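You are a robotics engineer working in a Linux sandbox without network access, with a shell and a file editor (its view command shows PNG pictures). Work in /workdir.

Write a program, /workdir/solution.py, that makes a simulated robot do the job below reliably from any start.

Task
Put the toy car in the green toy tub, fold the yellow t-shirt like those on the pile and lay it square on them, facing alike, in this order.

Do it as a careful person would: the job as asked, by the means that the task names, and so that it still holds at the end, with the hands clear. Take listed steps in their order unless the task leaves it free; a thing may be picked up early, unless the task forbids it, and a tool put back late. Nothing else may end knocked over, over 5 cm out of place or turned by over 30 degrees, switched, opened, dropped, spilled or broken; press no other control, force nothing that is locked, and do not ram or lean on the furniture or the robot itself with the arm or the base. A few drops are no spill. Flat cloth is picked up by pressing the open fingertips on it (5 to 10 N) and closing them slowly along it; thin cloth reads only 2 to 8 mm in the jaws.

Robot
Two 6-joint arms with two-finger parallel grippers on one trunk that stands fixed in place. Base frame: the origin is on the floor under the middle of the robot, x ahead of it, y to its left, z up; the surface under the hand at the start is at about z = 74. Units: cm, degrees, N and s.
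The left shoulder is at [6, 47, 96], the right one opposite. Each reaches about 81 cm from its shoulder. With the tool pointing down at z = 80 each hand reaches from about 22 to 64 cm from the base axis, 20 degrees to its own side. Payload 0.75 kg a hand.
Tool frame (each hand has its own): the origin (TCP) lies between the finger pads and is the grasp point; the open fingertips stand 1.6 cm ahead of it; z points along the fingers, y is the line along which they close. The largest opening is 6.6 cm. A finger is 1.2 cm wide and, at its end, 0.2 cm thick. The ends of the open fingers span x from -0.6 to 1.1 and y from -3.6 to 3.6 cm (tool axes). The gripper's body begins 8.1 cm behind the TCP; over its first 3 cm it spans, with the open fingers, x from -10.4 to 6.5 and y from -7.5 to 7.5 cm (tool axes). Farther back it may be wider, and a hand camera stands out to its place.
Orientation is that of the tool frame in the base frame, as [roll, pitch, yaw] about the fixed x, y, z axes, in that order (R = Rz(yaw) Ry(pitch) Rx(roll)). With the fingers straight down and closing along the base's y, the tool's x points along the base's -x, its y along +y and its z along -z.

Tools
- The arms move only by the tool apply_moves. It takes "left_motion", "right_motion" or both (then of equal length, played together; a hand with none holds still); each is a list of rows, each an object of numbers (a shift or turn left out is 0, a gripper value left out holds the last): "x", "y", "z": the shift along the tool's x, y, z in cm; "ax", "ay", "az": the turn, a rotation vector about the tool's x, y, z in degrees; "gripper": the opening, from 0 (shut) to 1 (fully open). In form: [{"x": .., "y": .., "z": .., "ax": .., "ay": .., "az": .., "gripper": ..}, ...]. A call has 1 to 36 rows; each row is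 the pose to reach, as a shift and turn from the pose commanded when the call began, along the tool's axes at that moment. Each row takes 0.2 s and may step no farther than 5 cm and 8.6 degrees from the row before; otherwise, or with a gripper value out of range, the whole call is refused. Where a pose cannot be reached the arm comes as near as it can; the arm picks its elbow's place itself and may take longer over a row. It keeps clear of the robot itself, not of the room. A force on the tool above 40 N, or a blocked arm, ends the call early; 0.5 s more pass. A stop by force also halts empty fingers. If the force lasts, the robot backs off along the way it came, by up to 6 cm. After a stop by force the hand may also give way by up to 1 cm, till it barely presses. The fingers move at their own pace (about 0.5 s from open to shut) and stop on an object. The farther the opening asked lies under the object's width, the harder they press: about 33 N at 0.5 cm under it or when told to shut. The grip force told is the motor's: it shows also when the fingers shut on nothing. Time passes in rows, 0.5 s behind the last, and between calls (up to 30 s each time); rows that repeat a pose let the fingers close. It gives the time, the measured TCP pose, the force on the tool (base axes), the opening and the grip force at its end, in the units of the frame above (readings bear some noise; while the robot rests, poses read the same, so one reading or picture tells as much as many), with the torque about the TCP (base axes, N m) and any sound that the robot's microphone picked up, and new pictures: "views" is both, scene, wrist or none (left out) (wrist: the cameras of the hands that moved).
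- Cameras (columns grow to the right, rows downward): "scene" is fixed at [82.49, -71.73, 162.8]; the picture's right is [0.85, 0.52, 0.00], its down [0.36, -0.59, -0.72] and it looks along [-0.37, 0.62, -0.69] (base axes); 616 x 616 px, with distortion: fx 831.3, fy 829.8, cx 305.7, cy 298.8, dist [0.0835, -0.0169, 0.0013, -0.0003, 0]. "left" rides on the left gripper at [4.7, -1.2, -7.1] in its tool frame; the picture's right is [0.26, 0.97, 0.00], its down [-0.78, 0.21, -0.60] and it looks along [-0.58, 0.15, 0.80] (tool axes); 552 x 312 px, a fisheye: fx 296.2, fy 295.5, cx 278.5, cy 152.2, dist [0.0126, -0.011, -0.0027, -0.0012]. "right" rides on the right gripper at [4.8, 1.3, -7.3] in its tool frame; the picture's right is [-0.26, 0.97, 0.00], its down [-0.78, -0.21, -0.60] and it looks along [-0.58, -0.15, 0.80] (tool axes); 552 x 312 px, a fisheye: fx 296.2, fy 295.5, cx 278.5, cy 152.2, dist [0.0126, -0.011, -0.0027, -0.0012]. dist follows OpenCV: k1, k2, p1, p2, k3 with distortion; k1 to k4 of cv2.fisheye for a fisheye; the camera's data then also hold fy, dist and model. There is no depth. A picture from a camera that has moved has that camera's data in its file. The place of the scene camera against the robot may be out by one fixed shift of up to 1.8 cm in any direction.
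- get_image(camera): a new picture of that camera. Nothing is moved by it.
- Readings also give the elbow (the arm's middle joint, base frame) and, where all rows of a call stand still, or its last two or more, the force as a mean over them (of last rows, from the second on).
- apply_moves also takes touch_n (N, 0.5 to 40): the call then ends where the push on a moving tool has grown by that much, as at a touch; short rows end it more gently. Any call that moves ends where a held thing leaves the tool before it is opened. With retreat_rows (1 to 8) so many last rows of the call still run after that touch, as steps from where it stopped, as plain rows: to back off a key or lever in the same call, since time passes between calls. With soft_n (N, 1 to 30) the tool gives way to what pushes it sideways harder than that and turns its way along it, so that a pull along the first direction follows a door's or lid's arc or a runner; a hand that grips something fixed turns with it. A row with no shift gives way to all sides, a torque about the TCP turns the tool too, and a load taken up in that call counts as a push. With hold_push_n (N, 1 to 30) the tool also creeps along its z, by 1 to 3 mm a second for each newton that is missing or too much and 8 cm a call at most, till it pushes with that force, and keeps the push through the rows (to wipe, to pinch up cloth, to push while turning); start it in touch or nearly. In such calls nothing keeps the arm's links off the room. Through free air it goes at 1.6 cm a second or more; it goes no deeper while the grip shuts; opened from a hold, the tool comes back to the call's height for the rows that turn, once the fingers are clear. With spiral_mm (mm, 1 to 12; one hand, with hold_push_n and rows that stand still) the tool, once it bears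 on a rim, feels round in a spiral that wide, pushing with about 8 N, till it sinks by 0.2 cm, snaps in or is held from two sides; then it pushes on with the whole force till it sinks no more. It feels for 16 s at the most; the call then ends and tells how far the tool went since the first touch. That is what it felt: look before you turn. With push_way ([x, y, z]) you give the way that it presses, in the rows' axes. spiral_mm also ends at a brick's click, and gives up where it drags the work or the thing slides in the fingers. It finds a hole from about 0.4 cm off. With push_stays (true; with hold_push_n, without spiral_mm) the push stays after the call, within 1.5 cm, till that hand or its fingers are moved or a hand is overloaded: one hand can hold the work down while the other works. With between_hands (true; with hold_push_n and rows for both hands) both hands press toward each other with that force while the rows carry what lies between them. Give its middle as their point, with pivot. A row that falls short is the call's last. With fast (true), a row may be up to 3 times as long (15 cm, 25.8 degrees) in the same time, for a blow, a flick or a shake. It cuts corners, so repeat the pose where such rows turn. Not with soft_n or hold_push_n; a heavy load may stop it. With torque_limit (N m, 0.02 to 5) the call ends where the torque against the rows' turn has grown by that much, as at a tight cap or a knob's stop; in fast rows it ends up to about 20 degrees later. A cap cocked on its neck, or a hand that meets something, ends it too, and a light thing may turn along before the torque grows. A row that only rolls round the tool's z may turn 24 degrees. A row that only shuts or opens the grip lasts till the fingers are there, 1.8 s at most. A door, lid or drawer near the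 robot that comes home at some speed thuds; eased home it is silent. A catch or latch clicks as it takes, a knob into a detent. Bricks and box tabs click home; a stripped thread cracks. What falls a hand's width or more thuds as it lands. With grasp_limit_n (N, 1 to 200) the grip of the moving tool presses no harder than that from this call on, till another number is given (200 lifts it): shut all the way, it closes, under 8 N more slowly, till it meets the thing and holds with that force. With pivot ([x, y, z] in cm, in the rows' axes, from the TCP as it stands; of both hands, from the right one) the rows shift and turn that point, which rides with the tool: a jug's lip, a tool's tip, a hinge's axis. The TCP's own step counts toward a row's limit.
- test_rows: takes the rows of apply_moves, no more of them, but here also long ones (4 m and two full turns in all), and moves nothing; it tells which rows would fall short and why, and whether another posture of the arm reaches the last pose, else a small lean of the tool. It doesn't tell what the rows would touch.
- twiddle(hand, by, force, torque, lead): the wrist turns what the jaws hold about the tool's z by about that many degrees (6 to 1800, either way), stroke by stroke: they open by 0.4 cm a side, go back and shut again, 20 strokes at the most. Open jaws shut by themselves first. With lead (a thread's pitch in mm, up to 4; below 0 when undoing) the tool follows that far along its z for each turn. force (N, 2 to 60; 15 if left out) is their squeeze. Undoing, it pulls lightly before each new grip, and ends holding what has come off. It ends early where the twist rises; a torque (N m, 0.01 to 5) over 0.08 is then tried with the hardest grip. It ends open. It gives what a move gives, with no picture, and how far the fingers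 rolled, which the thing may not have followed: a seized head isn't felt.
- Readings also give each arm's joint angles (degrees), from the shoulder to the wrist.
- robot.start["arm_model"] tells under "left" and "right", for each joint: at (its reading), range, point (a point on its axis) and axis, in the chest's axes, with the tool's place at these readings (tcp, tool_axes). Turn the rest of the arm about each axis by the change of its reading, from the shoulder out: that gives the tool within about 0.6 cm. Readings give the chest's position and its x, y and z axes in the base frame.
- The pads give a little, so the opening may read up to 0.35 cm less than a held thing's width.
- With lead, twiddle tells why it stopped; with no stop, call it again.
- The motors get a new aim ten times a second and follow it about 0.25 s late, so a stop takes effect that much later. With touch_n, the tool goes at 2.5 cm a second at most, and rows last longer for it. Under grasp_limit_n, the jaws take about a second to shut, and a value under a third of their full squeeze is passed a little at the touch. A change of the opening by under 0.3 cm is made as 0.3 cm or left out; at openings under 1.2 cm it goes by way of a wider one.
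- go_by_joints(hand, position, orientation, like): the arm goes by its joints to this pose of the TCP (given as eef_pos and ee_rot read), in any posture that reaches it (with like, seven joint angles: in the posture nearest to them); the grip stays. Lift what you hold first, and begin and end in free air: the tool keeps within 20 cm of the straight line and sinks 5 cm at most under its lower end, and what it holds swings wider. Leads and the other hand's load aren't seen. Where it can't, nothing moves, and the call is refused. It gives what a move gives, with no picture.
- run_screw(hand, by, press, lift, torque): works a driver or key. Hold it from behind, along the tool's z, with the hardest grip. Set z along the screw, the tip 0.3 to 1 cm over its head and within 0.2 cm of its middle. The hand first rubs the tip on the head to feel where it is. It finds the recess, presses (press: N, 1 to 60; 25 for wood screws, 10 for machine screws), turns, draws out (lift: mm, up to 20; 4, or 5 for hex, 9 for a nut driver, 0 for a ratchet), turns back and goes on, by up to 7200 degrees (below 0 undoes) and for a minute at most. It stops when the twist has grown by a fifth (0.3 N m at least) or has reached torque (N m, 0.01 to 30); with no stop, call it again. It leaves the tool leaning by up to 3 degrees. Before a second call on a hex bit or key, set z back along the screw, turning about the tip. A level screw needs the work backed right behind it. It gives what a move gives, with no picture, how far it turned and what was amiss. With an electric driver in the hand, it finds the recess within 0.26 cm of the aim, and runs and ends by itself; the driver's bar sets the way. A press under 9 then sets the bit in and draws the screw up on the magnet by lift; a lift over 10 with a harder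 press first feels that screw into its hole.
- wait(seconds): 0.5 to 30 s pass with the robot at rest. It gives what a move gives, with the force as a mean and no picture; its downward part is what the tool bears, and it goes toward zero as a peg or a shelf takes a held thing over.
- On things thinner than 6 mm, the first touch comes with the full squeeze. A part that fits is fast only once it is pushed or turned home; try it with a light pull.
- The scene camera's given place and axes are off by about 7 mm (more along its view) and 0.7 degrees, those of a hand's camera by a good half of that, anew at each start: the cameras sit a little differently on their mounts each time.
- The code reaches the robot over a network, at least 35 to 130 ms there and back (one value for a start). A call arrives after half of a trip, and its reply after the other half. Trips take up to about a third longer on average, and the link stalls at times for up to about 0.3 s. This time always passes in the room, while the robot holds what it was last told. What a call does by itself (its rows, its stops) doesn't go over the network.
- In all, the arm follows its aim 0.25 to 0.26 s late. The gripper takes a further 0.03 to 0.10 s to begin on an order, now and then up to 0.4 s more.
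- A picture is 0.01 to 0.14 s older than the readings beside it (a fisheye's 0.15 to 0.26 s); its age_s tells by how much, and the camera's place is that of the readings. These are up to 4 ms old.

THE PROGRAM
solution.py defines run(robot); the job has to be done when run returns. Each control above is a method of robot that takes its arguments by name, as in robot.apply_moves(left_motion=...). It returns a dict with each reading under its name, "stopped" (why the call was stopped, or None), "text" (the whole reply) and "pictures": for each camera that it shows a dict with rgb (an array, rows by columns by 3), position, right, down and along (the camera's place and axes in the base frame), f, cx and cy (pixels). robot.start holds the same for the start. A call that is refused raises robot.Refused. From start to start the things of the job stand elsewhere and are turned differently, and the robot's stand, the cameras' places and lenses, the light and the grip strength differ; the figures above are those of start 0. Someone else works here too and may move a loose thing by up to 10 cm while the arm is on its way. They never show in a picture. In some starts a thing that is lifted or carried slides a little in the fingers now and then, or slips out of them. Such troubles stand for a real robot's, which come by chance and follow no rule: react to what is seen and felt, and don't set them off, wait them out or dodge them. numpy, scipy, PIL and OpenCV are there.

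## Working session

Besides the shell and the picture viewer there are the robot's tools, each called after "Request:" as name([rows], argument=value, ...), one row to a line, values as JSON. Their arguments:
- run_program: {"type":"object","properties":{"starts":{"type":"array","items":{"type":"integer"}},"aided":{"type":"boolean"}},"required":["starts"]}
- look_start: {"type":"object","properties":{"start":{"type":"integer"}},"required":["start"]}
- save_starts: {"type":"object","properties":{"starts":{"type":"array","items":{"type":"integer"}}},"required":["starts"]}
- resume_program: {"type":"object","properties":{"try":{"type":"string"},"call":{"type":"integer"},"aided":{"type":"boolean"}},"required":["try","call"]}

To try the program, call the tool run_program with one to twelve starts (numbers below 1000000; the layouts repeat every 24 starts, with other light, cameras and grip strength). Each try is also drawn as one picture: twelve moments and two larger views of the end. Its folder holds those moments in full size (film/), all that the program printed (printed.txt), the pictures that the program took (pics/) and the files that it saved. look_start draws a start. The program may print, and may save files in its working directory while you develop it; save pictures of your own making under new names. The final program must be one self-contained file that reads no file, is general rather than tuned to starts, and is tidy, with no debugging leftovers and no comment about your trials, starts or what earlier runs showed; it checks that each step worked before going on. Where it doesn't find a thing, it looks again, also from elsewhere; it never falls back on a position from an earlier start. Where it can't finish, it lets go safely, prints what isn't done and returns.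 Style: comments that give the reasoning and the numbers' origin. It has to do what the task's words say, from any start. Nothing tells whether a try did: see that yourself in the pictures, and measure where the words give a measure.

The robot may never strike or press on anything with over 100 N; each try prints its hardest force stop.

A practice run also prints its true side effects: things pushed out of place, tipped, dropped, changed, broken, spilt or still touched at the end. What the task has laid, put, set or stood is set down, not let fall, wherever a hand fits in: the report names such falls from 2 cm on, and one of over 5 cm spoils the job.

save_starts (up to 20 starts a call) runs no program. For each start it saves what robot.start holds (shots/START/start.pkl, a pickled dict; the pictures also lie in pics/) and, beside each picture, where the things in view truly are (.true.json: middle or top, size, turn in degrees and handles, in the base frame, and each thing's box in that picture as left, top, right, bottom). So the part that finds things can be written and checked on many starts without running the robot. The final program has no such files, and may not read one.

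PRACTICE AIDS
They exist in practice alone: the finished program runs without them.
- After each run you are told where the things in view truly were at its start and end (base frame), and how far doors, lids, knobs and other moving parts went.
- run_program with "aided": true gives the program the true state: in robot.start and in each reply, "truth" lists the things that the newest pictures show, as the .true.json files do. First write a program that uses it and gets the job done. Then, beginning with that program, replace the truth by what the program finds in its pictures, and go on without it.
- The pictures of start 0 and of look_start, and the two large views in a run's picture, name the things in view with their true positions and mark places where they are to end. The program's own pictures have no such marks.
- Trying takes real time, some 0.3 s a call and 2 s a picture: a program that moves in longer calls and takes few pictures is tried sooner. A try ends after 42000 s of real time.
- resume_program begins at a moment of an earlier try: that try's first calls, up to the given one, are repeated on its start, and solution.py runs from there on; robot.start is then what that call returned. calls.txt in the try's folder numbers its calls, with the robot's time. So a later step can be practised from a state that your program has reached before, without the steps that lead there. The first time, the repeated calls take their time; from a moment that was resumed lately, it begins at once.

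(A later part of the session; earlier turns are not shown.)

```bash
cd /workdir && sed -n 420,512p dev/src/e_shirt.py; cat dev/src/f_run.py dev/src/z_dev.py
```

```text
    def put_on_pile(self):
        """Take the packet by the middle of its left edge, where it has eight plies, and turn it over."""
        for depth in (1.5, 2.5, 3.0, 3.5):      # the deeper the grip, the more it creases
            length, width = self.line_up()
            along = self.GRIP - length / 2
            out = np.nanmin([width / 2, *side_profile(self.edge, self.shirt, 1, [along])])
            log('OUT', out, width / 2)  #DEV
            start = self.scoop(self.shirt.moved(along, out), depth, 7 if depth < 3 else 4)
            if start is not None and self.page_turn(start):
                return
        raise Unfinished("the folded shirt could not be taken up")

    def page_turn(self, start):
        """Turn the packet, taken up at `start`, over onto the pile. Returns whether it got there."""
        arm, pile = self.arm, self.pile
        swing, offset = wrap(self.shirt.yaw - pile.yaw), self.shirt.local(start)[1]
        (a, b), along = self.swung(swing).local(start), FOLDED[0, 0] + self.GRIP
        # A lean that the reach asked for is kept, or the packet would be twisted in its plane.
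        lean = min(self.LEAN, self.lean_of(arm.goal(), self.shirt))

        def pose(frame, across, height, roll=self.ROLL):
            tip = frame.at(along, across, TABLE + height)
            # Fingers that can't roll so far out press the cloth down on the pile, so they stay higher.
            lost = abs(roll - rolled(arm.stance(tip, frame.yaw, roll, lean, 8)))
            return arm.stance(tip + 1.3 * lost / self.ROLL * UP, frame.yaw, roll, lean, 8)

        # Dragged by its edge the packet turns 2 degrees to the left; a hand that has to tilt to
        # reach the far side of the pile turns it to the right by about that tilt, and draws it on.
        last = pose(pile, -offset - 0.7, 8.5)
        tilt = self.lean_of(last, pile) - lean
        target = pile.moved(-0.1 * tilt, 0, 0.9 * tilt - 2)
        # Going 2.2 too far and back unrolls the edge, but only fingers that lie flat push it back.
        flat = np.clip((rolled(last) - 25) / 20, 0, 1)
        far = -offset - 0.2 - 0.85 * flat
        # The arch stays lower than the packet is wide: hanging free, its flaps would fall open.
        way = [pose(self.swung(swing * share).moved((a - along) * share, 0), b - gone, height, roll)
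               for share, gone, height, roll in ((1, 0, 4.5, -40), (2 / 3, 4, 8.5, 10), (1 / 3, 12, 10.5, self.ROLL))]
        way += [pose(target, *mark) for mark in ((6, 12.5), (-1, 12), (far, 8.8), (far + 2.2 * flat, 7.5))]
        log('BIAS', tilt, 0.9 * tilt - 2)  #DEV
        log('ROLLS', [round(np.degrees(np.arcsin(w[1][2, 1]))) for w in way], 'lean', lean, 'offset', offset)  #DEV
        log('TWIST', round(pile.yaw), [round(np.degrees(np.arctan2(w[1][:, 2] @ pile.ahead, -w[1][:, 0] @ pile.ahead))) for w in [arm.goal()] + way], 'yaw', [round(np.degrees(np.arcsin(w[1][:, 1] @ pile.ahead))) for w in [arm.goal()] + way], 'swing', swing)  #DEV
        arrived = self.lead(way, step=1.5) or pile.local(arm.pose()[0])[1] < 0
        log('END off', pile.local(arm.pose()[0]), arm.pose()[0][2] - TABLE, arm.opening())  #DEV
        # The lower finger stays where it is as the jaws open, lest it drag the lower half out.
        tip, axes = arm.goal()
        tip = tip + 1.6 * np.sign(axes[2, 1]) * axes[:, 1]
        arm.move((tip, axes), opening=4.0, step=1.2, rest=2)
        arm.move(*[arm.raised((tip - out * pile.left, axes), tip[2] + up) for out, up in ((3, 0.5), (4, 6))],
                 step=1.5)
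        return arrived

    def square_up(self):
        """The grip leaves the upper half dented and a little to the left of the lower one.
        Stroke it to the right until its shoulders lie over the pile's, and check the result."""
        pile, (half_length, half_width) = self.pile, FOLDED.max(0)
        height, before = 5.6, np.inf            # 1.4 over the pile's top, the fingers just take hold
        for strokes in range(5):
            self.shirt = pile
            length, width = self.measure_packet(TABLE + 5.2)    # it is widest 1 over the pile's top
            # Measure near the two ends: at the grip the lower half may hide where the upper one lies.
            left, right = (np.nan_to_num(side_profile(self.edge, pile, side, [-7, 7]) - half_width)
                           for side in (1, -1))
            near, far = (left - right) / 2
            off = max(far, left[1])
            view = self.arm.picture(); log('RESULT', pile.local(self.shirt.origin), 'size', length, width, left, right)  #DEV
            dev_top('end', view, pile, (-18, 18, -18, 18), TABLE + 5.2, .1, MARKS)  #DEV
            # A stroke moves the shoulders by about 0.6. The first also smooths, so it may overshoot.
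            if strokes == 4 or off < (0.5 if strokes else -0.3) or left[1] < -0.8:
                break
            if before - off < 0.25:             # the last one hardly touched
                height = max(height - 0.5, 4.8)
            # Stroke nearer the end that lies farther off. Strokes over 3 long wrinkle the cloth.
            self.stroke(np.clip(3 * (far - near) - 0.5, -4, 5), np.clip(1.8 + 0.7 * off, 1.5, 2.8), height)
            before = off
        corners = pile.local([self.shirt.at(a * length / 2, b * width / 2) for a in (-1, 1) for b in (-1, 1)])
        worst = np.abs(np.abs(corners) - [half_length, half_width]).max()
        report = "is folded to %.1f x %.1f cm and lies within %.1f cm of the pile's edges" % (length, width, worst)
        if max(worst, abs(length - 2 * half_length), abs(width - 2 * half_width)) > 2.5:    # the task's measure
            raise Unfinished("it " + report)
        print("The shirt %s." % report)

    def stroke(self, along, length, height):
        """Draw the open fingertips lightly over the shirt's right edge."""
        def pose(out, up):
            return self.arm.level_stance(self.pile.at(along, -5 - out, TABLE + up), self.pile.yaw + 90)

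        self.arm.travel(pose(0, 10), opening=JAWS)
        self.arm.move(pose(0, 7.5), step=1.5, rest=1)
        height += np.clip(TABLE + 7.5 - self.arm.pose()[0][2], -0.3, 1.5)       # allow for the sag
        self.arm.move(pose(0, height), step=1.0, rest=1)
        log('STROKE', along, length, height, self.arm.pose()[0][2] - TABLE)  #DEV
        self.arm.move(pose(length, height), step=0.8)
        self.arm.move(pose(length, 11), step=1.5)


# ---------------------------------------------------------------- the job

def calibration_views(left, right, shirt):
    """Views of the shirt from many sides: a joint's offset shows only if they differ in its angle."""
    stops = {right: ((20, 0, 0, 48, 15), (28, 10, 35, 36, 30), (12, -10, 80, 36, 5), (30, -16, -35, 32, 5)),
             left: ((14, 10, -75, 38, 25), (28, 18, -25, 34, 10))}
    views = []
    for arm, other in ((right, None), (left, right)):
        if other:
            other.park()
        views += [arm.look(shirt.at(a, b), shirt.yaw + turn, distance, slant)
                  for a, b, turn, distance, slant in stops[arm]]
    return views


def survey(robot, left, right, scene):
    """Find the flat shirt, and use its known outline to calibrate both arms and the cameras.

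    Returns the shirt's frame and the views.
    """
    views = [owner.view(robot.start) for owner in (scene, left, right)]
    for place in search_places(right):
        plan = whole_table(views, "yellow", CLOTH, 1.0)
        if (plan.votes > 0).sum() > 400:        # a quarter of the flat shirt
            shirt = plan.best_match(SHIRT)
            views += calibration_views(left, right, shirt)
            shirt, misfits = calibrate(views, SHIRT, shirt, CLOTH)
            log('CALIB', np.round(misfits, 1), right.fault.round(1), shirt.origin, shirt.yaw); dev_truth('yellow t-shirt', shirt)  #DEV
            if np.median(misfits) < 2:          # a true fit leaves about half a pixel
                return shirt, views
            left.fault, right.fault, scene.fault = (0 * owner.fault for owner in (left, right, scene))
        left.park()
        views = [scene.picture(), right.look(np.append(place, CLOTH), 0, 50)]
    raise Unfinished("the flat shirt was not found")


def run(robot):
    dev_start(robot)  #DEV
    left, right, scene = Arm(robot, "left"), Arm(robot, "right"), SceneCamera(robot)
    CAMS.append(scene); ARMS.append(left); RIGHT.append(right)  #DEV
    left_to_do = "putting the car in the tub, folding the shirt and laying it on the pile"
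    try:
        shirt, views = survey(robot, left, right, scene)
        right.obstacles[TUB] = CarJob(left, scene).run()
        left_to_do = "folding the shirt and laying it on the pile"
        left.park()
        job = ShirtJob(right, scene, shirt, views)
        job.fold()
        left_to_do = "laying the folded shirt square on the pile"
        job.lay()
    except (Unfinished, robot.Refused) as trouble:
        print("Not done: %s (%s)" % (left_to_do, trouble))
        log('NOT DONE', trouble)  #DEV
    for arm in (right, left):
        try:
            arm.park()
        except (Unfinished, robot.Refused) as trouble:
            print("The %s hand could not be moved clear (%s)" % (arm.side, trouble))

# ---------------------------------------------------------------- dev only
import pickle, sys
_F = open('log.txt', 'w'); TRUTH = {}; LOG = []; NOW = [0.]
def log(*a): print(*[np.round(x, 2) if isinstance(x, (float, np.floating, np.ndarray)) else x for x in a], file=_F, flush=True)
def take(r):
    for t in r.get('truth') or []: TRUTH[t['name']] = t
def dev_call(arm, pose, options):
    r = arm.reply; h = arm.side; take(r); NOW[0] = r['time']; LOG.append(0)
    f = sys._getframe(1); names = []
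    while f and len(names) < 2:
        if f.f_code.co_name not in ('send', 'move', '<genexpr>', 'stay', 'travel'): names.append(f.f_code.co_name)
        f = f.f_back
    log(len(LOG), '<'.join(names), h[0], r['time'], np.round(pose[0], 1), 'err', np.round(arm.reading()[0] - pose[0], 1), 'F', r[h + '_force'], 'op', r[h + '_opening'], r[h + '_grasp_force'],
        (r['stopped'] or '')[:80], 'REACH' if 'out of reach' in r['text'] else '')
def dev_picture(arm, r): take(r); LOG.append(0)
def dev_top(name, view, frame, box=(-6, 50, -28, 28), z=74.5, res=.16, marks=()):
    A, B = np.meshgrid(np.arange(box[1], box[0], -res), np.arange(box[3], box[2], -res), indexing='ij')
    P = np.dstack([frame.origin + np.dstack([A, B]) @ frame.axes, np.full(A.shape, z)])
    im = np.ascontiguousarray(cv2.remap(view.rgb, view.pixels(P), None, cv2.INTER_CUBIC)[..., ::-1])
    for a, b in marks: cv2.circle(im, (int((box[3] - b) / res), int((box[1] - a) / res)), 1, (255, 0, 255), -1)
    cv2.imwrite('top_%03d_%s.png' % (len(LOG), name), im)
def dev_truth(name, frame=None):
    t = TRUTH.get(name)
    if t: log('  TRUTH', name, {k: v for k, v in t.items() if k not in ('name', 'box', 'foot_top_z')})
    if t and frame is not None and 'neck' in t: log('  TRUTH local', 'neck', frame.local(t['neck']), 'own', frame.local(t.get('own_corners', t['corners'])).round(1).tolist())
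def dev_side(name, v, point, radius):
    pos, ax = v.camera(); f = unit(point - pos); rt = unit(np.cross(f, UP)); dn = np.cross(f, rt); u, w = np.meshgrid(*[np.linspace(-radius, radius, 300)] * 2)
    cv2.imwrite('top_%03d_%s.png' % (len(LOG), name), cv2.remap(v.rgb, v.pixels(point + u[..., None] * rt + w[..., None] * dn), None, cv2.INTER_CUBIC)[..., ::-1])
CAMS = []
def dev_snap(name, point, radius):
    for c in CAMS: dev_side(name, c.picture(), point, radius)
MARKS = np.vstack([np.linspace(p, q, 4) for p, q in zip(FOLDED, FOLDED[1:])])
P = {}
def dev_start(robot):
    take(robot.start); g = np.random.default_rng(int(robot.start['pictures']['scene']['rgb'].sum()) % 100003 + SEED)
    U = lambda a, b: round(float(g.uniform(a, b)), 2); C = lambda *v: v[int(g.integers(len(v)))]
    Q = dev_params(U, C); P.update(Q); log('PARAMS', Q)
SEED = 0
ARMS = []
def dev_watch(strip):
    left = ARMS[0]; where = strip.at(18, 30, 89); f = unit(strip.at(24, 0, 79) - where); sight = unit(-left.lens); off = np.degrees(np.arctan2(-sight[0], sight[2]))
    left.travel(left.tilted(where, tool(azimuth(f), np.degrees(np.arccos(-f[2])) - off))[1], opening=JAWS)
def dev_hem(strip):
    dev_side('hem', ARMS[0].picture(), strip.at(strip.local(RIGHT[0].pose()[0])[0] - 2, 0, 80), 13)
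RIGHT = []
def dev_turn(pile):
    arm = RIGHT[0]; t, ax = arm.pose(); g = arm.goal()[1]
    log('AT', pile.local(t), t[2] - TABLE, 'a-axis in tool', ax.T @ pile.ahead, 'asked', g.T @ pile.ahead)
    v = ARMS[0].picture(); dev_top('obs', v, pile.moved(0, 10), (-24, 24, -24, 24), TABLE + 2, .16, MARKS - [0, 10]); dev_side('side', v, pile.at(0, 10, 78), 22)
def dev_params(U, C): return dict(D=24)
```

```bash
cd /workdir && cat dev/src/a_geometry.py dev/src/c_vision.py
```

```text
"""Put the toy car in the tub, fold the yellow t-shirt and lay it on the pile.

The left hand moves the car. The right hand does all the cloth work, since it alone
reaches both the shirt and the pile. The shirt lies face down, so its sides and then
its hem are folded onto its back, and the packet is turned over on its way to the pile.
Lengths are in cm and angles in degrees.
"""
import cv2
import numpy as np
from scipy.optimize import least_squares
from scipy.spatial.transform import Rotation
from scipy.stats import theilslopes

UP = np.array([0.0, 0.0, 1.0])
TABLE = 74.0        # height of the work top, from the robot's description
TIP = 1.6           # the fingertips stand this far ahead of the TCP
JAWS = 6.6          # the largest opening
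# The front of the gripper's body and the ends of the open fingers, in tool axes from the fingertips.
BODY = np.array([(x, y, -8.1 - TIP) for x in (-10.4, -2, 6.5) for y in (-7.5, 7.5)])
HAND = np.vstack([BODY, [(0, -3.6, 0), (0, 3.6, 0)]])
STAND = 18.2, 87.0  # the robot keeps its hands out of the space behind this x and under this z


class Unfinished(Exception):
    """A step could not be done; the message tells why."""


# ---------------------------------------------------------------- geometry

def unit(vector):
    vector = np.asarray(vector, float)
    return vector / np.linalg.norm(vector)


def wrap(angle, period=360.0):
    return (angle + period / 2) % period - period / 2


def heading(yaw):
    return np.array([np.cos(np.radians(yaw)), np.sin(np.radians(yaw)), 0.0])


def azimuth(vector):
    return np.degrees(np.arctan2(vector[1], vector[0]))


def turned(rotvec):
    return Rotation.from_rotvec(rotvec).as_matrix()


def spin(axis, angle):
    return turned(unit(axis) * np.radians(angle))


def tool(yaw, lean=0.0, roll=0.0):
    """Tool axes with the fingers down and the jaws closing across the azimuth `yaw`.

    `lean` points the fingers toward that azimuth, `roll` toward its left.
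    """
    return spin(UP, yaw) @ spin([1, 0, 0], roll) @ spin([0, -1, 0], lean) @ np.diag([-1.0, 1.0, -1.0])


class Frame:
    """A flat frame on the table: `a` runs along the azimuth `yaw`, `b` to its left."""

    def __init__(self, origin, yaw):
        self.origin = np.array(origin[:2], float)
        self.yaw = wrap(yaw)
        self.ahead, self.left = heading(yaw), heading(yaw + 90)
        self.axes = np.array([self.ahead[:2], self.left[:2]])

    def at(self, a, b, z=TABLE):
        return np.append(self.origin + np.array([a, b]) @ self.axes, z)

    def local(self, points):
        return (np.asarray(points)[..., :2] - self.origin) @ self.axes.T

    def moved(self, a, b, turn=0.0):
        return Frame(self.at(a, b), self.yaw + turn)


def mirrored(half):
    """The closed outline, counter-clockwise, whose left half (b >= 0) is given from near to far."""
    half = np.array(half, float)
    return np.vstack([half * [1, -1], half[::-1]])


def segments(chain):
    """Starts, spans and outward normals of the pieces of a counter-clockwise chain of points."""
    starts, spans = chain[:-1], np.diff(chain, axis=0)
    real = np.linalg.norm(spans, axis=1) > 1e-6
    starts, spans = starts[real], spans[real]
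    return starts, spans, spans[:, ::-1] * [1, -1] / np.linalg.norm(spans, axis=1)[:, None]


def nearest_pieces(chain, points, normals):
    """For each edge point: distance to the nearest piece that faces its way, that piece's
    normal, and the offset along this normal."""
    starts, spans, outward = segments(chain)
    offsets = points[:, None] - starts
    share = np.clip((offsets * spans).sum(2) / (spans ** 2).sum(1), 0, 1)
    distance = np.linalg.norm(offsets - share[..., None] * spans, axis=2)
    distance[normals @ outward.T < 0.7] += 100.0        # over 45 degrees apart: another edge
    rows, piece = np.arange(len(points)), distance.argmin(1)
    return distance[rows, piece], outward[piece], (offsets[rows, piece] * outward[piece]).sum(1)


def register(chain, edge, frame, gate=5.0):
    """Shift and turn `frame` until `chain` lies on the seen edge.

    Returns the frame and the share of the chain's length that has seen edge on it.
    """
    points, normals = edge
    if len(points) < 10:
        return frame, 0.0
    middle = chain.mean(0)
    for reach in np.geomspace(gate, 0.8, 12):           # narrow the gate as the fit settles
        local = frame.local(points)
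        distance, outward, offset = nearest_pieces(chain, local, normals @ frame.axes.T)
        weight = (distance < reach) / (1 + (2 * offset / reach) ** 2)
        lever = local - middle
        slopes = np.c_[outward, lever[:, 0] * outward[:, 1] - lever[:, 1] * outward[:, 0]]
        damping = np.diag([2.0, 2.0, 100.0])            # what no edge shows stays as it was
        a, b, turn = np.linalg.solve(slopes.T * weight @ slopes + damping, slopes.T @ (weight * offset))
        frame = frame.moved(*(middle + [a, b]), np.degrees(turn)).moved(*-middle)
    starts, spans, _ = segments(chain)
    marks = np.vstack([start + span * np.arange(0, 1, 0.5 / np.linalg.norm(span))[:, None]
                       for start, span in zip(starts, spans)])
    gaps = np.linalg.norm(marks[:, None] - frame.local(points), axis=2).min(1)
    return frame, float((gaps < 0.8).mean())


# ---------------------------------------------------------------- seeing

class View:
    """A picture with its camera, placed by what its owner's `fault` is at the time of use."""

    def __init__(self, picture, owner, gain):
        self.owner, self.gain = owner, gain
        self.rgb = picture["rgb"]  #DEV
        self.told = (np.array(picture["position"], float),
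                     np.array([picture[name] for name in ("right", "down", "along")], float))
        self.focal = picture["f"]
        self.matrix = np.array([[picture["f"], 0, picture["cx"]], [0, picture["fy"], picture["cy"]], [0, 0, 1.0]])
        self.dist = np.array(picture["dist"], float)
        self.fisheye = picture["model"] == "fisheye"
        self.sort_colours(picture["rgb"])

    def sort_colours(self, rgb):
        """Sort the pixels by colour ratios, which shadows leave alone. In logarithms,
        green / blue is about 0.4 on wood and 1.0 on the shirt, red / green 0.25 on both,
        0.9 on red paint, -0.4 on the tub and -0.25 on the blue shirt."""
        red, green, blue = (cv2.GaussianBlur(rgb.astype(np.float32), (0, 0), 0.8) + 3).transpose(2, 0, 1)
        redness, yellowness = np.log(red / green), np.log(green / blue)
        bright = np.maximum(np.maximum(red, green), blue)
        warm = (redness > 0.03) & (redness < 0.5) & (bright > 50)
        values, limit = yellowness[warm & (yellowness > 0.2)], 0.68
        for _ in range(5):      # the colour cast differs, so put the limit midway between the two
            low, high = values[values < limit], values[values > limit]
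            if min(len(low), len(high)) > 500:
                limit = np.clip((np.median(low) + np.median(high)) / 2, 0.56, 0.8)
        masks = {"yellow": warm & (yellowness > limit),
                 "red": (redness > 0.62) & (yellowness < 0.75) & (bright > 45),
                 "green": (redness < -0.1) & (yellowness > 0.55) & (bright > 35),
                 "blue": (redness < -0.03) & (yellowness < -0.1) & (bright > 45)}
        self.masks = {name: cv2.morphologyEx(mask.astype(np.uint8), cv2.MORPH_OPEN, np.ones((3, 3)))
                      for name, mask in masks.items()}
        # The robot is dark grey. Where it shows, the picture tells nothing about the table.
        grey = (bright < 0.55 * np.percentile(bright, 75)) & (np.abs(redness) + np.abs(yellowness) < 0.75)
        dark = (grey | (bright < 35)) & ~(masks["blue"] & (yellowness < -0.2))
        self.hidden = cv2.morphologyEx(dark.astype(np.uint8), cv2.MORPH_OPEN, np.ones((5, 5)))
        self.hidden = cv2.dilate(self.hidden, np.ones((9, 9)))
        self.hidden[:3] = self.hidden[-3:] = self.hidden[:, :3] = self.hidden[:, -3:] = 1

    def shows_moved(self, colour, before):
        """Whether over a twentieth of the colour shows where the fixed camera saw none `before`."""
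        was, now = cv2.dilate(before.masks[colour] | before.hidden, np.ones((9, 9))), self.masks[colour]
        log('share outside', colour, float((now > was).sum() / max(1, now.sum())))  #DEV
        return (now > was).sum() > 0.05 * now.sum()

    def camera(self):
        error = self.gain @ self.owner.fault
        return self.told[0] + error[:3], self.told[1] @ turned(error[3:]).T

    def rays(self, pixels):
        """Unit rays in the camera's axes."""
        pixels = np.asarray(pixels, float).reshape(-1, 1, 2)
        undistort = cv2.fisheye.undistortPoints if self.fisheye else cv2.undistortPoints
        rays = np.c_[undistort(pixels, self.matrix, self.dist)[:, 0], np.ones(len(pixels))]
        return rays / np.linalg.norm(rays, axis=1)[:, None]

    def ground(self, rays, height):
        """Where the rays meet the level plane at `height`, and how far off that is."""
        position, axes = self.camera()
        rays = rays @ axes
        ranges = (height - position[2]) / np.minimum(rays[:, 2], -0.05)
        return position[:2] + rays[:, :2] * ranges[:, None], ranges

    def pixels(self, points):
        """Where points of the room show in the picture; far outside it if they don't."""
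        position, axes = self.camera()
        local = (points.reshape(-1, 3) - position) @ axes.T
        outside = local[:, 2] < (0.4 if self.fisheye else 0.8) * np.linalg.norm(local, axis=1)
        local[outside] = UP
        project = cv2.fisheye.projectPoints if self.fisheye else cv2.projectPoints
        pixels = project(local[:, None], np.zeros(3), np.zeros(3), self.matrix, self.dist)[0][:, 0]
        pixels[outside] = -1000
        return pixels.reshape(*points.shape[:-1], 2).astype(np.float32)

    def border(self, colour):
        """Rays through the outer border of the colour's patches, and through pixels just outside it."""
        mask = self.masks[colour]
        contours = [c[:, 0] for c in cv2.findContours(mask, cv2.RETR_EXTERNAL, cv2.CHAIN_APPROX_NONE)[0]
                    if cv2.contourArea(c) > 200]
        inner, outer = [np.zeros((0, 2))], [np.zeros((0, 2))]
        for contour in contours:
            along = np.roll(contour, -3, 0) - np.roll(contour, 3, 0) + 1e-3
            along /= np.linalg.norm(along, axis=1)[:, None]
            seen = self.hidden[contour[:, 1], contour[:, 0]] == 0
            # The border runs half a pixel outside the patch's last pixels.
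            pixels = (contour + 0.5 * along[:, ::-1] * [-1, 1])[seen]
            inner.append(pixels)
            outer.append(pixels + along[seen])
        inner, outer = np.vstack(inner), np.vstack(outer)
        return (self.rays(inner), self.rays(outer)) if len(inner) else (np.zeros((0, 3)),) * 2

    def on_plane(self, border, height):
        """A border's points on the plane at `height`, their outward normals and their ranges."""
        points, ranges = self.ground(border[0], height)
        along = self.ground(border[1], height)[0] - points
        return points, along[:, ::-1] * [1, -1] / (np.linalg.norm(along, axis=1)[:, None] + 1e-9), ranges


def seen_edge(views, colour, height):
    """The colour's border in all the views, as points on a level plane and outward normals."""
    parts = [view.on_plane(view.border(colour), height) for view in views]
    return np.vstack([part[0] for part in parts]), np.vstack([part[1] for part in parts])


class Plan:
    """The views' votes on a level grid: above 0 where the colour shows, below 0 where another does."""

    def __init__(self, views, colour, height, frame, half_size, cell):
        self.frame, self.cell = frame, cell
        self.half = np.round(np.array(half_size) / cell).astype(int)
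        a, b = np.meshgrid(*(np.arange(-n, n + 1) * cell for n in self.half))
        points = np.dstack([frame.origin + np.dstack([a, b]) @ frame.axes, np.full(a.shape, height)])
        self.votes = np.zeros(a.shape, np.float32)
        for view in views:
            vote = np.where(view.masks[colour], 1, np.where(view.hidden, 0, -1)).astype(np.float32)
            self.votes += cv2.remap(vote, view.pixels(points), None, cv2.INTER_NEAREST)

    def place(self, column, row, turn):
        return self.frame.moved(*(np.array([column, row]) - self.half) * self.cell, turn)

    def patches(self, gap):
        """(frame at the middle, along the long side; length; width; area) of each patch, with
        gaps up to `gap` wide closed."""
        kernel = cv2.getStructuringElement(cv2.MORPH_ELLIPSE, (int(gap / self.cell) | 1,) * 2)
        mask = cv2.morphologyEx((self.votes > 0).astype(np.uint8), cv2.MORPH_CLOSE, kernel)
        found = []
        for contour in cv2.findContours(mask, cv2.RETR_EXTERNAL, cv2.CHAIN_APPROX_NONE)[0]:
            middle, (length, width), turn = cv2.minAreaRect(contour)
            if width > length:
                length, width, turn = width, length, turn + 90
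            found.append((self.place(*middle, turn), (length + 1) * self.cell, (width + 1) * self.cell,
                          cv2.contourArea(contour) * self.cell ** 2))
        return found

    def best_match(self, outline):
        """The frame in which the outline covers most of the colour and least of anything else."""
        middle = outline.mean(0)
        radius = int(np.linalg.norm(outline - middle, axis=1).max() / self.cell) + 2
        votes = np.where(self.votes > 0, 2.0, np.sign(self.votes)).astype(np.float32)
        best = -np.inf, None
        for turn in range(0, 360, 4):
            corners = (outline - middle) @ Frame([0, 0], turn).axes / self.cell + radius
            shape = cv2.fillPoly(np.zeros((2 * radius + 1,) * 2, np.float32), [np.round(corners).astype(np.int32)], 1)
            _, score, _, place = cv2.minMaxLoc(cv2.filter2D(votes, -1, shape, borderType=cv2.BORDER_CONSTANT))
            if score > best[0]:
                best = score, self.place(*place, turn).moved(*-middle)
        return best[1]


def whole_table(views, colour, height, cell):
    """A plan of all that either hand can reach."""
    return Plan(views, colour, height, Frame([48, 0], 0), (40, 100), cell)


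def calibrate(views, outline, frame, height):
    """Find the faults of the views' owners, and the frame of a flat yellow thing of known outline.

    Returns that frame and each view's remaining misfit in pixels.
    """
    owners = list(dict.fromkeys(view.owner for view in views))
    spread = np.concatenate([owner.spread for owner in owners])
    cuts = np.cumsum([len(owner.spread) for owner in owners])[:-1]
    borders = [(view, view.border("yellow")) for view in views]
    borders = [(view, [rays[::len(rays) // 70 + 1] for rays in border])
               for view, border in borders if len(border[0]) > 60]

    def misfits(guess):
        for owner, fault in zip(owners, np.split(guess[3:] * spread, cuts)):
            owner.fault = fault
        place, found = frame.moved(*guess[:3]), []
        for view, border in borders:
            points, normals, ranges = view.on_plane(border, height)
            distance, _, offset = nearest_pieces(outline, place.local(points), normals @ place.axes.T)
            found.append(np.sign(offset) * distance * view.focal / ranges)
        return found

    def residuals(guess, scale):
        pixels = np.concatenate(misfits(guess))
        softened = np.sign(pixels) * scale * np.sqrt(np.log1p((pixels / scale) ** 2))
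        return np.append(softened / 3, guess[3:])   # neighbouring points share their error: 3 px each

    if not borders:
        return frame, [np.inf]
    guess = np.zeros(3 + len(spread))
    for scale in (15, 5, 1.5):      # 4 degrees at the wrist are 20 px; strays are weighed down by steps
        guess = least_squares(residuals, guess, args=(scale,), max_nfev=12, ftol=1e-3).x
    return frame.moved(*guess[:3]), [float(np.median(np.abs(misfit))) for misfit in misfits(guess)]
```

```bash
cd /workdir && cat dev/src/b_arm.py; cat dev/build.py; cat /tmp/c.py
```

```text
# ---------------------------------------------------------------- arms

class Arm:
    """One arm. Poses are (fingertip point, tool axes) as they truly are in the room.

    The readings come from the motors and are some degrees off. `fault` holds the offsets of
    the six joints, the hand camera's shift and turn on its mount, and a shift of the whole
    arm; `calibrate` finds them, and every pose is converted with them.
    """

    # How large these faults are expected to be. The wrist's are the "2 to 6 degrees" of the
    # robot's description; the others keep the fingertips within its "some millimetres".
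    spread = np.array([0.7, 0.7, 1.0, 2.5, 3.0, 3.0] + [0.3] * 3 + [0.4] * 3 + [0.35, 0.35, 0.7])

    def __init__(self, robot, side):
        self.robot, self.side, self.reply = robot, side, robot.start
        model = robot.start["arm_model"][side]
        joints = np.array(model["point"], float)
        self.shoulder = joints[1] + robot.start["chest position"]
        self.upper = np.linalg.norm(joints[3] - joints[1])
        self.fore = np.linalg.norm(joints[5] - joints[3])
        self.hand = np.linalg.norm(model["tcp"] - joints[5]) + TIP
        self.fault = np.zeros(15)
        self.aim = self.reading()       # rows count from the commanded pose, so keep track of it
        self.grip = 1.0
        self.obstacles = {}             # the frames of things to keep clear of, by their kind
        tip, axes = self.aim
        self.lens = axes.T @ (robot.start["pictures"][side]["position"] - tip)
        # The joints' offsets leave the fingertips about right in the middle of the work space.
        middle = np.array([45.0, self.shoulder[1] / 2, 85.0])
        _, hinges, pivots = self.posture(middle, tool(0))
        self.neutral = np.cross(hinges, middle - pivots).T

    # -- kinematics

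    def posture(self, tip, axes):
        """(span to the wrist, forearm roll, wrist pitch, hand roll), joint axes, points on them."""
        wrist = tip - self.hand * axes[:, 2]
        out = wrist - self.shoulder
        span = np.linalg.norm(out)
        level = unit(out * [1, 1, 0])
        across = np.cross(UP, level)
        cosine = (self.upper ** 2 + span ** 2 - self.fore ** 2) / (2 * self.upper * span)
        rise = np.arcsin(out[2] / span) + np.arccos(np.clip(cosine, -1, 1))
        elbow = self.shoulder + self.upper * (np.cos(rise) * level + np.sin(rise) * UP)
        fore, fingers = unit(wrist - elbow), axes[:, 2]
        hinge = unit(np.cross(fore, fingers) + 1e-9 * across)
        angles = np.degrees([np.arctan2(np.cross(across, hinge) @ fore, across @ hinge),
                             np.arccos(np.clip(fore @ fingers, -1, 1)),
                             np.arctan2(np.cross(hinge, axes[:, 1]) @ fingers, hinge @ axes[:, 1])])
        return ((span, *angles), np.array([UP, across, across, fore, hinge, fingers]),
                np.array([self.shoulder, self.shoulder, elbow, wrist, wrist, wrist]))

    def gain(self, pose, camera=None):
        """The matrix from `fault` to the shift and turn of the fingertips, or of the camera."""
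        _, hinges, pivots = self.posture(*pose)
        point = pose[0] if camera is None else camera
        gain = np.zeros((6, 15))
        gain[:3, :6] = np.radians(np.cross(hinges, point - pivots).T - self.neutral)
        gain[3:, :6] = np.radians(hinges.T)
        gain[:3, 12:] = np.eye(3)
        if camera is not None:
            gain[:3, 6:9], gain[3:, 9:12] = pose[1], np.radians(pose[1])
        return gain

    def convert(self, pose, sign):
        """From a pose as read to the true one (sign 1), or back (sign -1)."""
        error = sign * self.gain(pose) @ self.fault
        return pose[0] + error[:3], turned(error[3:]) @ pose[1]

    def reaches(self, tip, axes, span=58.0):
        """Whether the pose is well inside the joints' ranges. The arm is 60.6 long to the
        wrist; near that stretch it sags, and its reckoned force nears the 40 N stop."""
        (length, fore_roll, pitch, hand_roll), _, _ = self.posture(*self.convert((tip, axes), -1))
        hand = tip + HAND @ axes.T
        on_stand = np.any((hand[:, 0] < STAND[0]) & (hand[:, 2] < STAND[1]))
        return (14 < length < span and 12 < pitch < 118 and abs(fore_roll) < 140 and abs(hand_roll) < 165
                and not on_stand and (tip + BODY @ axes.T)[:, 2].min() > TABLE + 0.2)

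    def bumps(self, tip, axes):
        """Whether the gripper's body comes within 4 cm of an obstacle's sides and 1 cm of its top."""
        body = tip + BODY @ axes.T
        return any(np.any(np.all(np.abs(frame.local(body)) < [kind.length / 2 + 4, kind.width / 2 + 4], axis=1)
                          & (body[:, 2] < kind.height + 1.5))
                   for kind, frame in self.obstacles.items())

    def tilted(self, tip, axes, span=58.0):
        """The least lean from or toward the shoulder that brings the pose in reach, and that pose."""
        across = heading(azimuth(tip - self.shoulder) - 90)
        for lean in sorted(range(-44, 90, 2), key=abs):
            if self.reaches(tip, spin(across, lean) @ axes, span):
                return abs(lean), (tip, spin(across, lean) @ axes)
        return np.inf, None

    def stance(self, tip, yaw, roll=0.0, lean=0.0, most=46):
        """The pose at `tip`, tilted no more than the reach asks. The hand gives up its roll
        rather than tilt by more than `most` degrees, or bump into something."""
        options = []
        for share in np.linspace(1, 0, 11 if roll else 2):
            cost, pose = self.tilted(tip, tool(yaw, lean, roll * share), 58.5 - 0.5 * share)
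            options.append((cost + 100 * bool(pose and self.bumps(*pose)), pose))
            if options[-1][0] <= most:
                break
        pose = min(options, key=lambda option: option[0])[1]
        if pose is None:
            raise Unfinished("the %s hand doesn't reach %s" % (self.side, np.round(tip)))
        return pose

    def level_stance(self, tip, yaw, roll=0.0):
        """As `stance`, with both fingertips at one height; if need be the jaws give up some of
        their yaw for it. Beyond 45 degrees of lean the gripper's body would near the table."""
        radial = wrap(azimuth(tip - self.shoulder) - yaw, 180)
        for share in np.linspace(0, 1, 5):
            for lean in sorted(range(-44, 45, 2), key=abs):
                axes = tool(yaw + share * radial, lean, roll)
                if self.reaches(tip, axes, 58 + share):
                    return tip, axes
        raise Unfinished("the %s hand doesn't reach %s" % (self.side, np.round(tip)))

    # -- readings

    def reading(self):
        axes = Rotation.from_euler("xyz", self.reply[self.side + "_ee_rot"], degrees=True).as_matrix()
        return np.array(self.reply[self.side + "_eef_pos"], float) + TIP * axes[:, 2], axes

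    def pose(self):
        return self.convert(self.reading(), 1)

    def goal(self):
        return self.convert(self.aim, 1)

    def opening(self):
        return self.reply[self.side + "_opening"]

    def squeeze(self):
        return self.reply[self.side + "_grasp_force"]

    # -- moves

    def send(self, poses, **options):
        """One call through poses given as read. Returns whether it ran to its end."""
        tip, axes = self.aim
        rows = []
        for point, turn in poses:
            shift = axes.T @ (point - tip) - TIP * (axes.T @ turn[:, 2] - UP)
            rotvec = np.degrees(Rotation.from_matrix(axes.T @ turn).as_rotvec())
            values = [*shift, *rotvec, self.grip]
            rows.append(dict(zip(("x", "y", "z", "ax", "ay", "az", "gripper"), map(float, values))))
        self.reply = self.robot.apply_moves(**{self.side + "_motion": rows}, **options)
        dev_call(self, poses[-1], options)  #DEV
        self.aim = poses[-1]
        if self.reply["stopped"] or "out of reach" in self.reply["text"]:
            self.aim = self.reading()
            return False
        if "hold_push_n" in options:    # the aim has crept to about 0.8 under the hand
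            self.aim = np.append(self.aim[0][:2], self.reading()[0][2] - 0.8), self.aim[1]
        return True

    def move(self, *poses, opening=None, step=4.0, turn=7.0, rest=0, **options):
        """Go through the poses on straight lines, by `step` cm and `turn` degrees a row at most."""
        if opening is not None:
            self.grip = min(1.0, opening / JAWS)
        rows, (tip, axes) = [], self.aim
        for pose in poses:
            to_tip, to_axes = self.convert(pose, -1)
            rotvec = Rotation.from_matrix(axes.T @ to_axes).as_rotvec()
            count = int(np.ceil(max(np.linalg.norm(to_tip - tip) / step,
                                    np.degrees(np.linalg.norm(rotvec)) / turn, 1e-6)))
            rows += [(tip + (to_tip - tip) * k, axes @ turned(rotvec * k))
                     for k in np.arange(1, count + 1) / count]
            tip, axes = to_tip, to_axes
        rows += [(tip, axes)] * rest
        return all(self.send(rows[i:i + 36], **options) for i in range(0, len(rows), 36))

    def stay(self, rows, opening=None, **options):
        return self.move(opening=opening, rest=rows, **options)

    def pushing(self, force):
        """The options for a push straight down."""
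        return dict(hold_push_n=force, push_way=[float(v) for v in self.aim[1].T @ -UP])

    def shortfall(self, tip):
        """What friction and sag have left between the fingertips and `tip`."""
        return tip - self.pose()[0]

    def travel(self, pose, opening=None):
        """Go to a pose through free air: first up, then over, then down."""
        clear = TABLE + 10.0            # over the tub, the pile and the robot's own stand
        for _ in range(3):              # friction alone can set off a force stop
            start, way = self.goal(), []
            if np.linalg.norm((pose[0] - start[0])[:2]) > 3 or np.trace(pose[1].T @ start[1]) < 2.5:
                first, last = (self.raised(end, max(clear, end[0][2])) for end in (start, pose))
                way = [first] * int(start[0][2] < clear - 1) + [self.midway(first, last), last]
            if self.move(*way, pose, opening=opening, rest=1):
                return
        raise Unfinished("the %s arm is blocked: %s" % (self.side, self.reply["stopped"]))

    def midway(self, first, last):
        """The pose between two, with the hand's roll halfway: its joint can't pass 180 degrees."""
        tip, fingers = (first[0] + last[0]) / 2, unit(first[1][:, 2] + last[1][:, 2])
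        axes = Rotation.align_vectors([fingers, first[1][:, 1]], [UP, [0, 1, 0]], [1e4, 1])[0].as_matrix()
        rolls = [self.posture(*pose)[0][3] for pose in (first, last, (tip, axes))]
        return tip, axes @ spin(UP, (rolls[0] + rolls[1]) / 2 - rolls[2])

    def raised(self, pose, height):
        """The pose lifted to `height`, and drawn toward the shoulder if that keeps it in reach."""
        tip = np.append(pose[0][:2], height)
        inward = unit((self.shoulder - tip) * [1, 1, 0])
        back = next((d for d in range(10) if self.reaches(tip + d * inward, pose[1], 58.5)), 0)
        return tip + back * inward, pose[1]

    # -- looking

    def viewpoint(self, target, yaw, distance, slant=0.0):
        """The pose that shows `target` between the open fingertips, from about `distance` away and
        `slant` degrees off the vertical, or as near to that as the arm reaches. None if there is none."""
        sight = unit(-self.lens)
        offset = np.degrees(np.arctan2(-sight[0], sight[2]))
        wishes = sorted((nearer + 0.4 * abs(more) + 0.1 * abs(swing), nearer, more, swing)
                        for nearer in np.arange(0, distance / 3, 2)
                        for more in range(-20, 45, 4) for swing in (0, -25, 25))
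        for _, nearer, more, swing in wishes:
            axes = tool(yaw + swing, slant + more - offset)
            tip = target - axes @ sight * (distance - nearer - np.linalg.norm(self.lens))
            if tip[0] > min(STAND[0] + 4, target[0] - 1) and self.reaches(tip, axes, 57.0):
                return tip, axes
        return None

    def look(self, target, yaw, distance, slant=0.0):
        """A picture from that viewpoint."""
        pose = self.viewpoint(target, yaw, distance, slant)
        if pose is None:
            raise Unfinished("the %s hand can't look at %s" % (self.side, np.round(target)))
        self.travel(pose, opening=JAWS)
        # A push leaves the commanded height uncertain; here it is seen free of load.
        self.aim = self.aim[0] + 0.5 * UP * (self.reading()[0] - self.aim[0]), self.aim[1]
        return self.picture()

    def picture(self):
        reply = self.robot.get_image(camera=self.side)
        dev_picture(self, reply)  #DEV
        return self.view(reply)

    def view(self, reply):
        picture = reply["pictures"][self.side]
        return View(picture, self, self.gain(self.reading(), np.array(picture["position"])))

    def park(self):
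        """Set down what the jaws may still hold, and go out of the way."""
        if self.grip == 0:
            tip, axes = self.goal()
            self.move((np.append(tip[:2], TABLE + 1.5), axes), step=0.5, touch_n=12)
            self.stay(3, opening=self.opening() + 2)
        self.travel(self.stance(np.array([32.0, 0.8 * self.shoulder[1], TABLE + 24]), 0), opening=JAWS)


class SceneCamera:
    """The fixed camera; `fault` is its shift (up to 1.8 + 0.7 cm) and turn (0.7 degrees)."""

    spread = np.array([1.3] * 3 + [0.6] * 3)

    def __init__(self, robot):
        self.robot, self.fault = robot, np.zeros(6)

    def picture(self):
        reply = self.robot.get_image(camera="scene")
        dev_picture(None, reply)  #DEV
        return self.view(reply)

    def view(self, reply):
        return View(reply["pictures"]["scene"], self, np.diag([1.0] * 3 + [np.radians(1)] * 3))

import glob,sys,re
final='final' in sys.argv
fs=sorted(glob.glob('/workdir/dev/src/*.py')); out=''
for f in fs:
    if final and f.endswith('z_dev.py'): continue
    out+=open(f).read()
if final: out=''.join(l for l in out.splitlines(True) if not l.rstrip().endswith('#DEV')); out=out.rstrip()+'\n'
open('/workdir/solution.py' if 'tmp' not in sys.argv else '/tmp/sol.py','w').write(out)
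import sys; sys.path.insert(0,'/workdir/dev'); from meas import *
d='/workdir/keep/062_start248'
l,r,sc=S.Arm(R,'left'),S.Arm(R,'right'),S.SceneCamera(R)
RV=[view(r,f) for f in sorted(glob.glob(d+'/*_right.png'))]; LV=[view(l,f) for f in sorted(glob.glob(d+'/*_left.png'))]
vs=[sc.view({'pictures':{'scene':load(d+'/000_scene.png')}}),LV[0],RV[0]]
sh=S.whole_table(vs,'yellow',S.CLOTH,1.).best_match(S.SHIRT); sh,mis=S.calibrate(vs+RV[1:5]+LV[1:3],S.SHIRT,sh,S.CLOTH)
pickle.dump(dict(left=l.fault,right=r.fault,scene=sc.fault),open('/workdir/dev/f248.pkl','wb'))
T=[]
for v in LV[4:]:
    if v.n in (33,43,52,61,77,85): continue
    p=[(f.origin.round(1),round(f.yaw),round(L,1),round(W,1),round(A,1)) for f,L,W,A in S.whole_table([v],'red',S.CAR.height,.2).patches(1.2) if A>1]
    if v.n not in (24,39,48,57,73,82,95): car=S.CAR.spots([v],l,9)[0]
    vo=S.Plan([v],'red',S.CAR.height,car,(3.5,1.),.2).votes
    print(v.n,p,'red %.2f other %.2f'%((vo>0).mean(),(vo<0).mean()))
    fr=S.Frame([28.1,12.9],104) if v.n>30 else car
    a=top(v,fr,S.CAR.height,(-7,7,-5,5),.05)[0]; v.rgb=np.dstack([v.masks['red']*255,v.hidden*90,v.hidden*90]).astype(np.uint8)
    b=top(v,fr,S.CAR.height,(-7,7,-5,5),.05)[0]; cv2.putText(b,str(v.n),(3,20),0,.7,(255,255,255),2); T.append(np.vstack([a,b]))
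while len(T)%9: T.append(T[0]*0)
cv2.imwrite('/workdir/dev/s.jpg',np.vstack([np.hstack(T[i:i+9]) for i in range(0,len(T),9)]))
```

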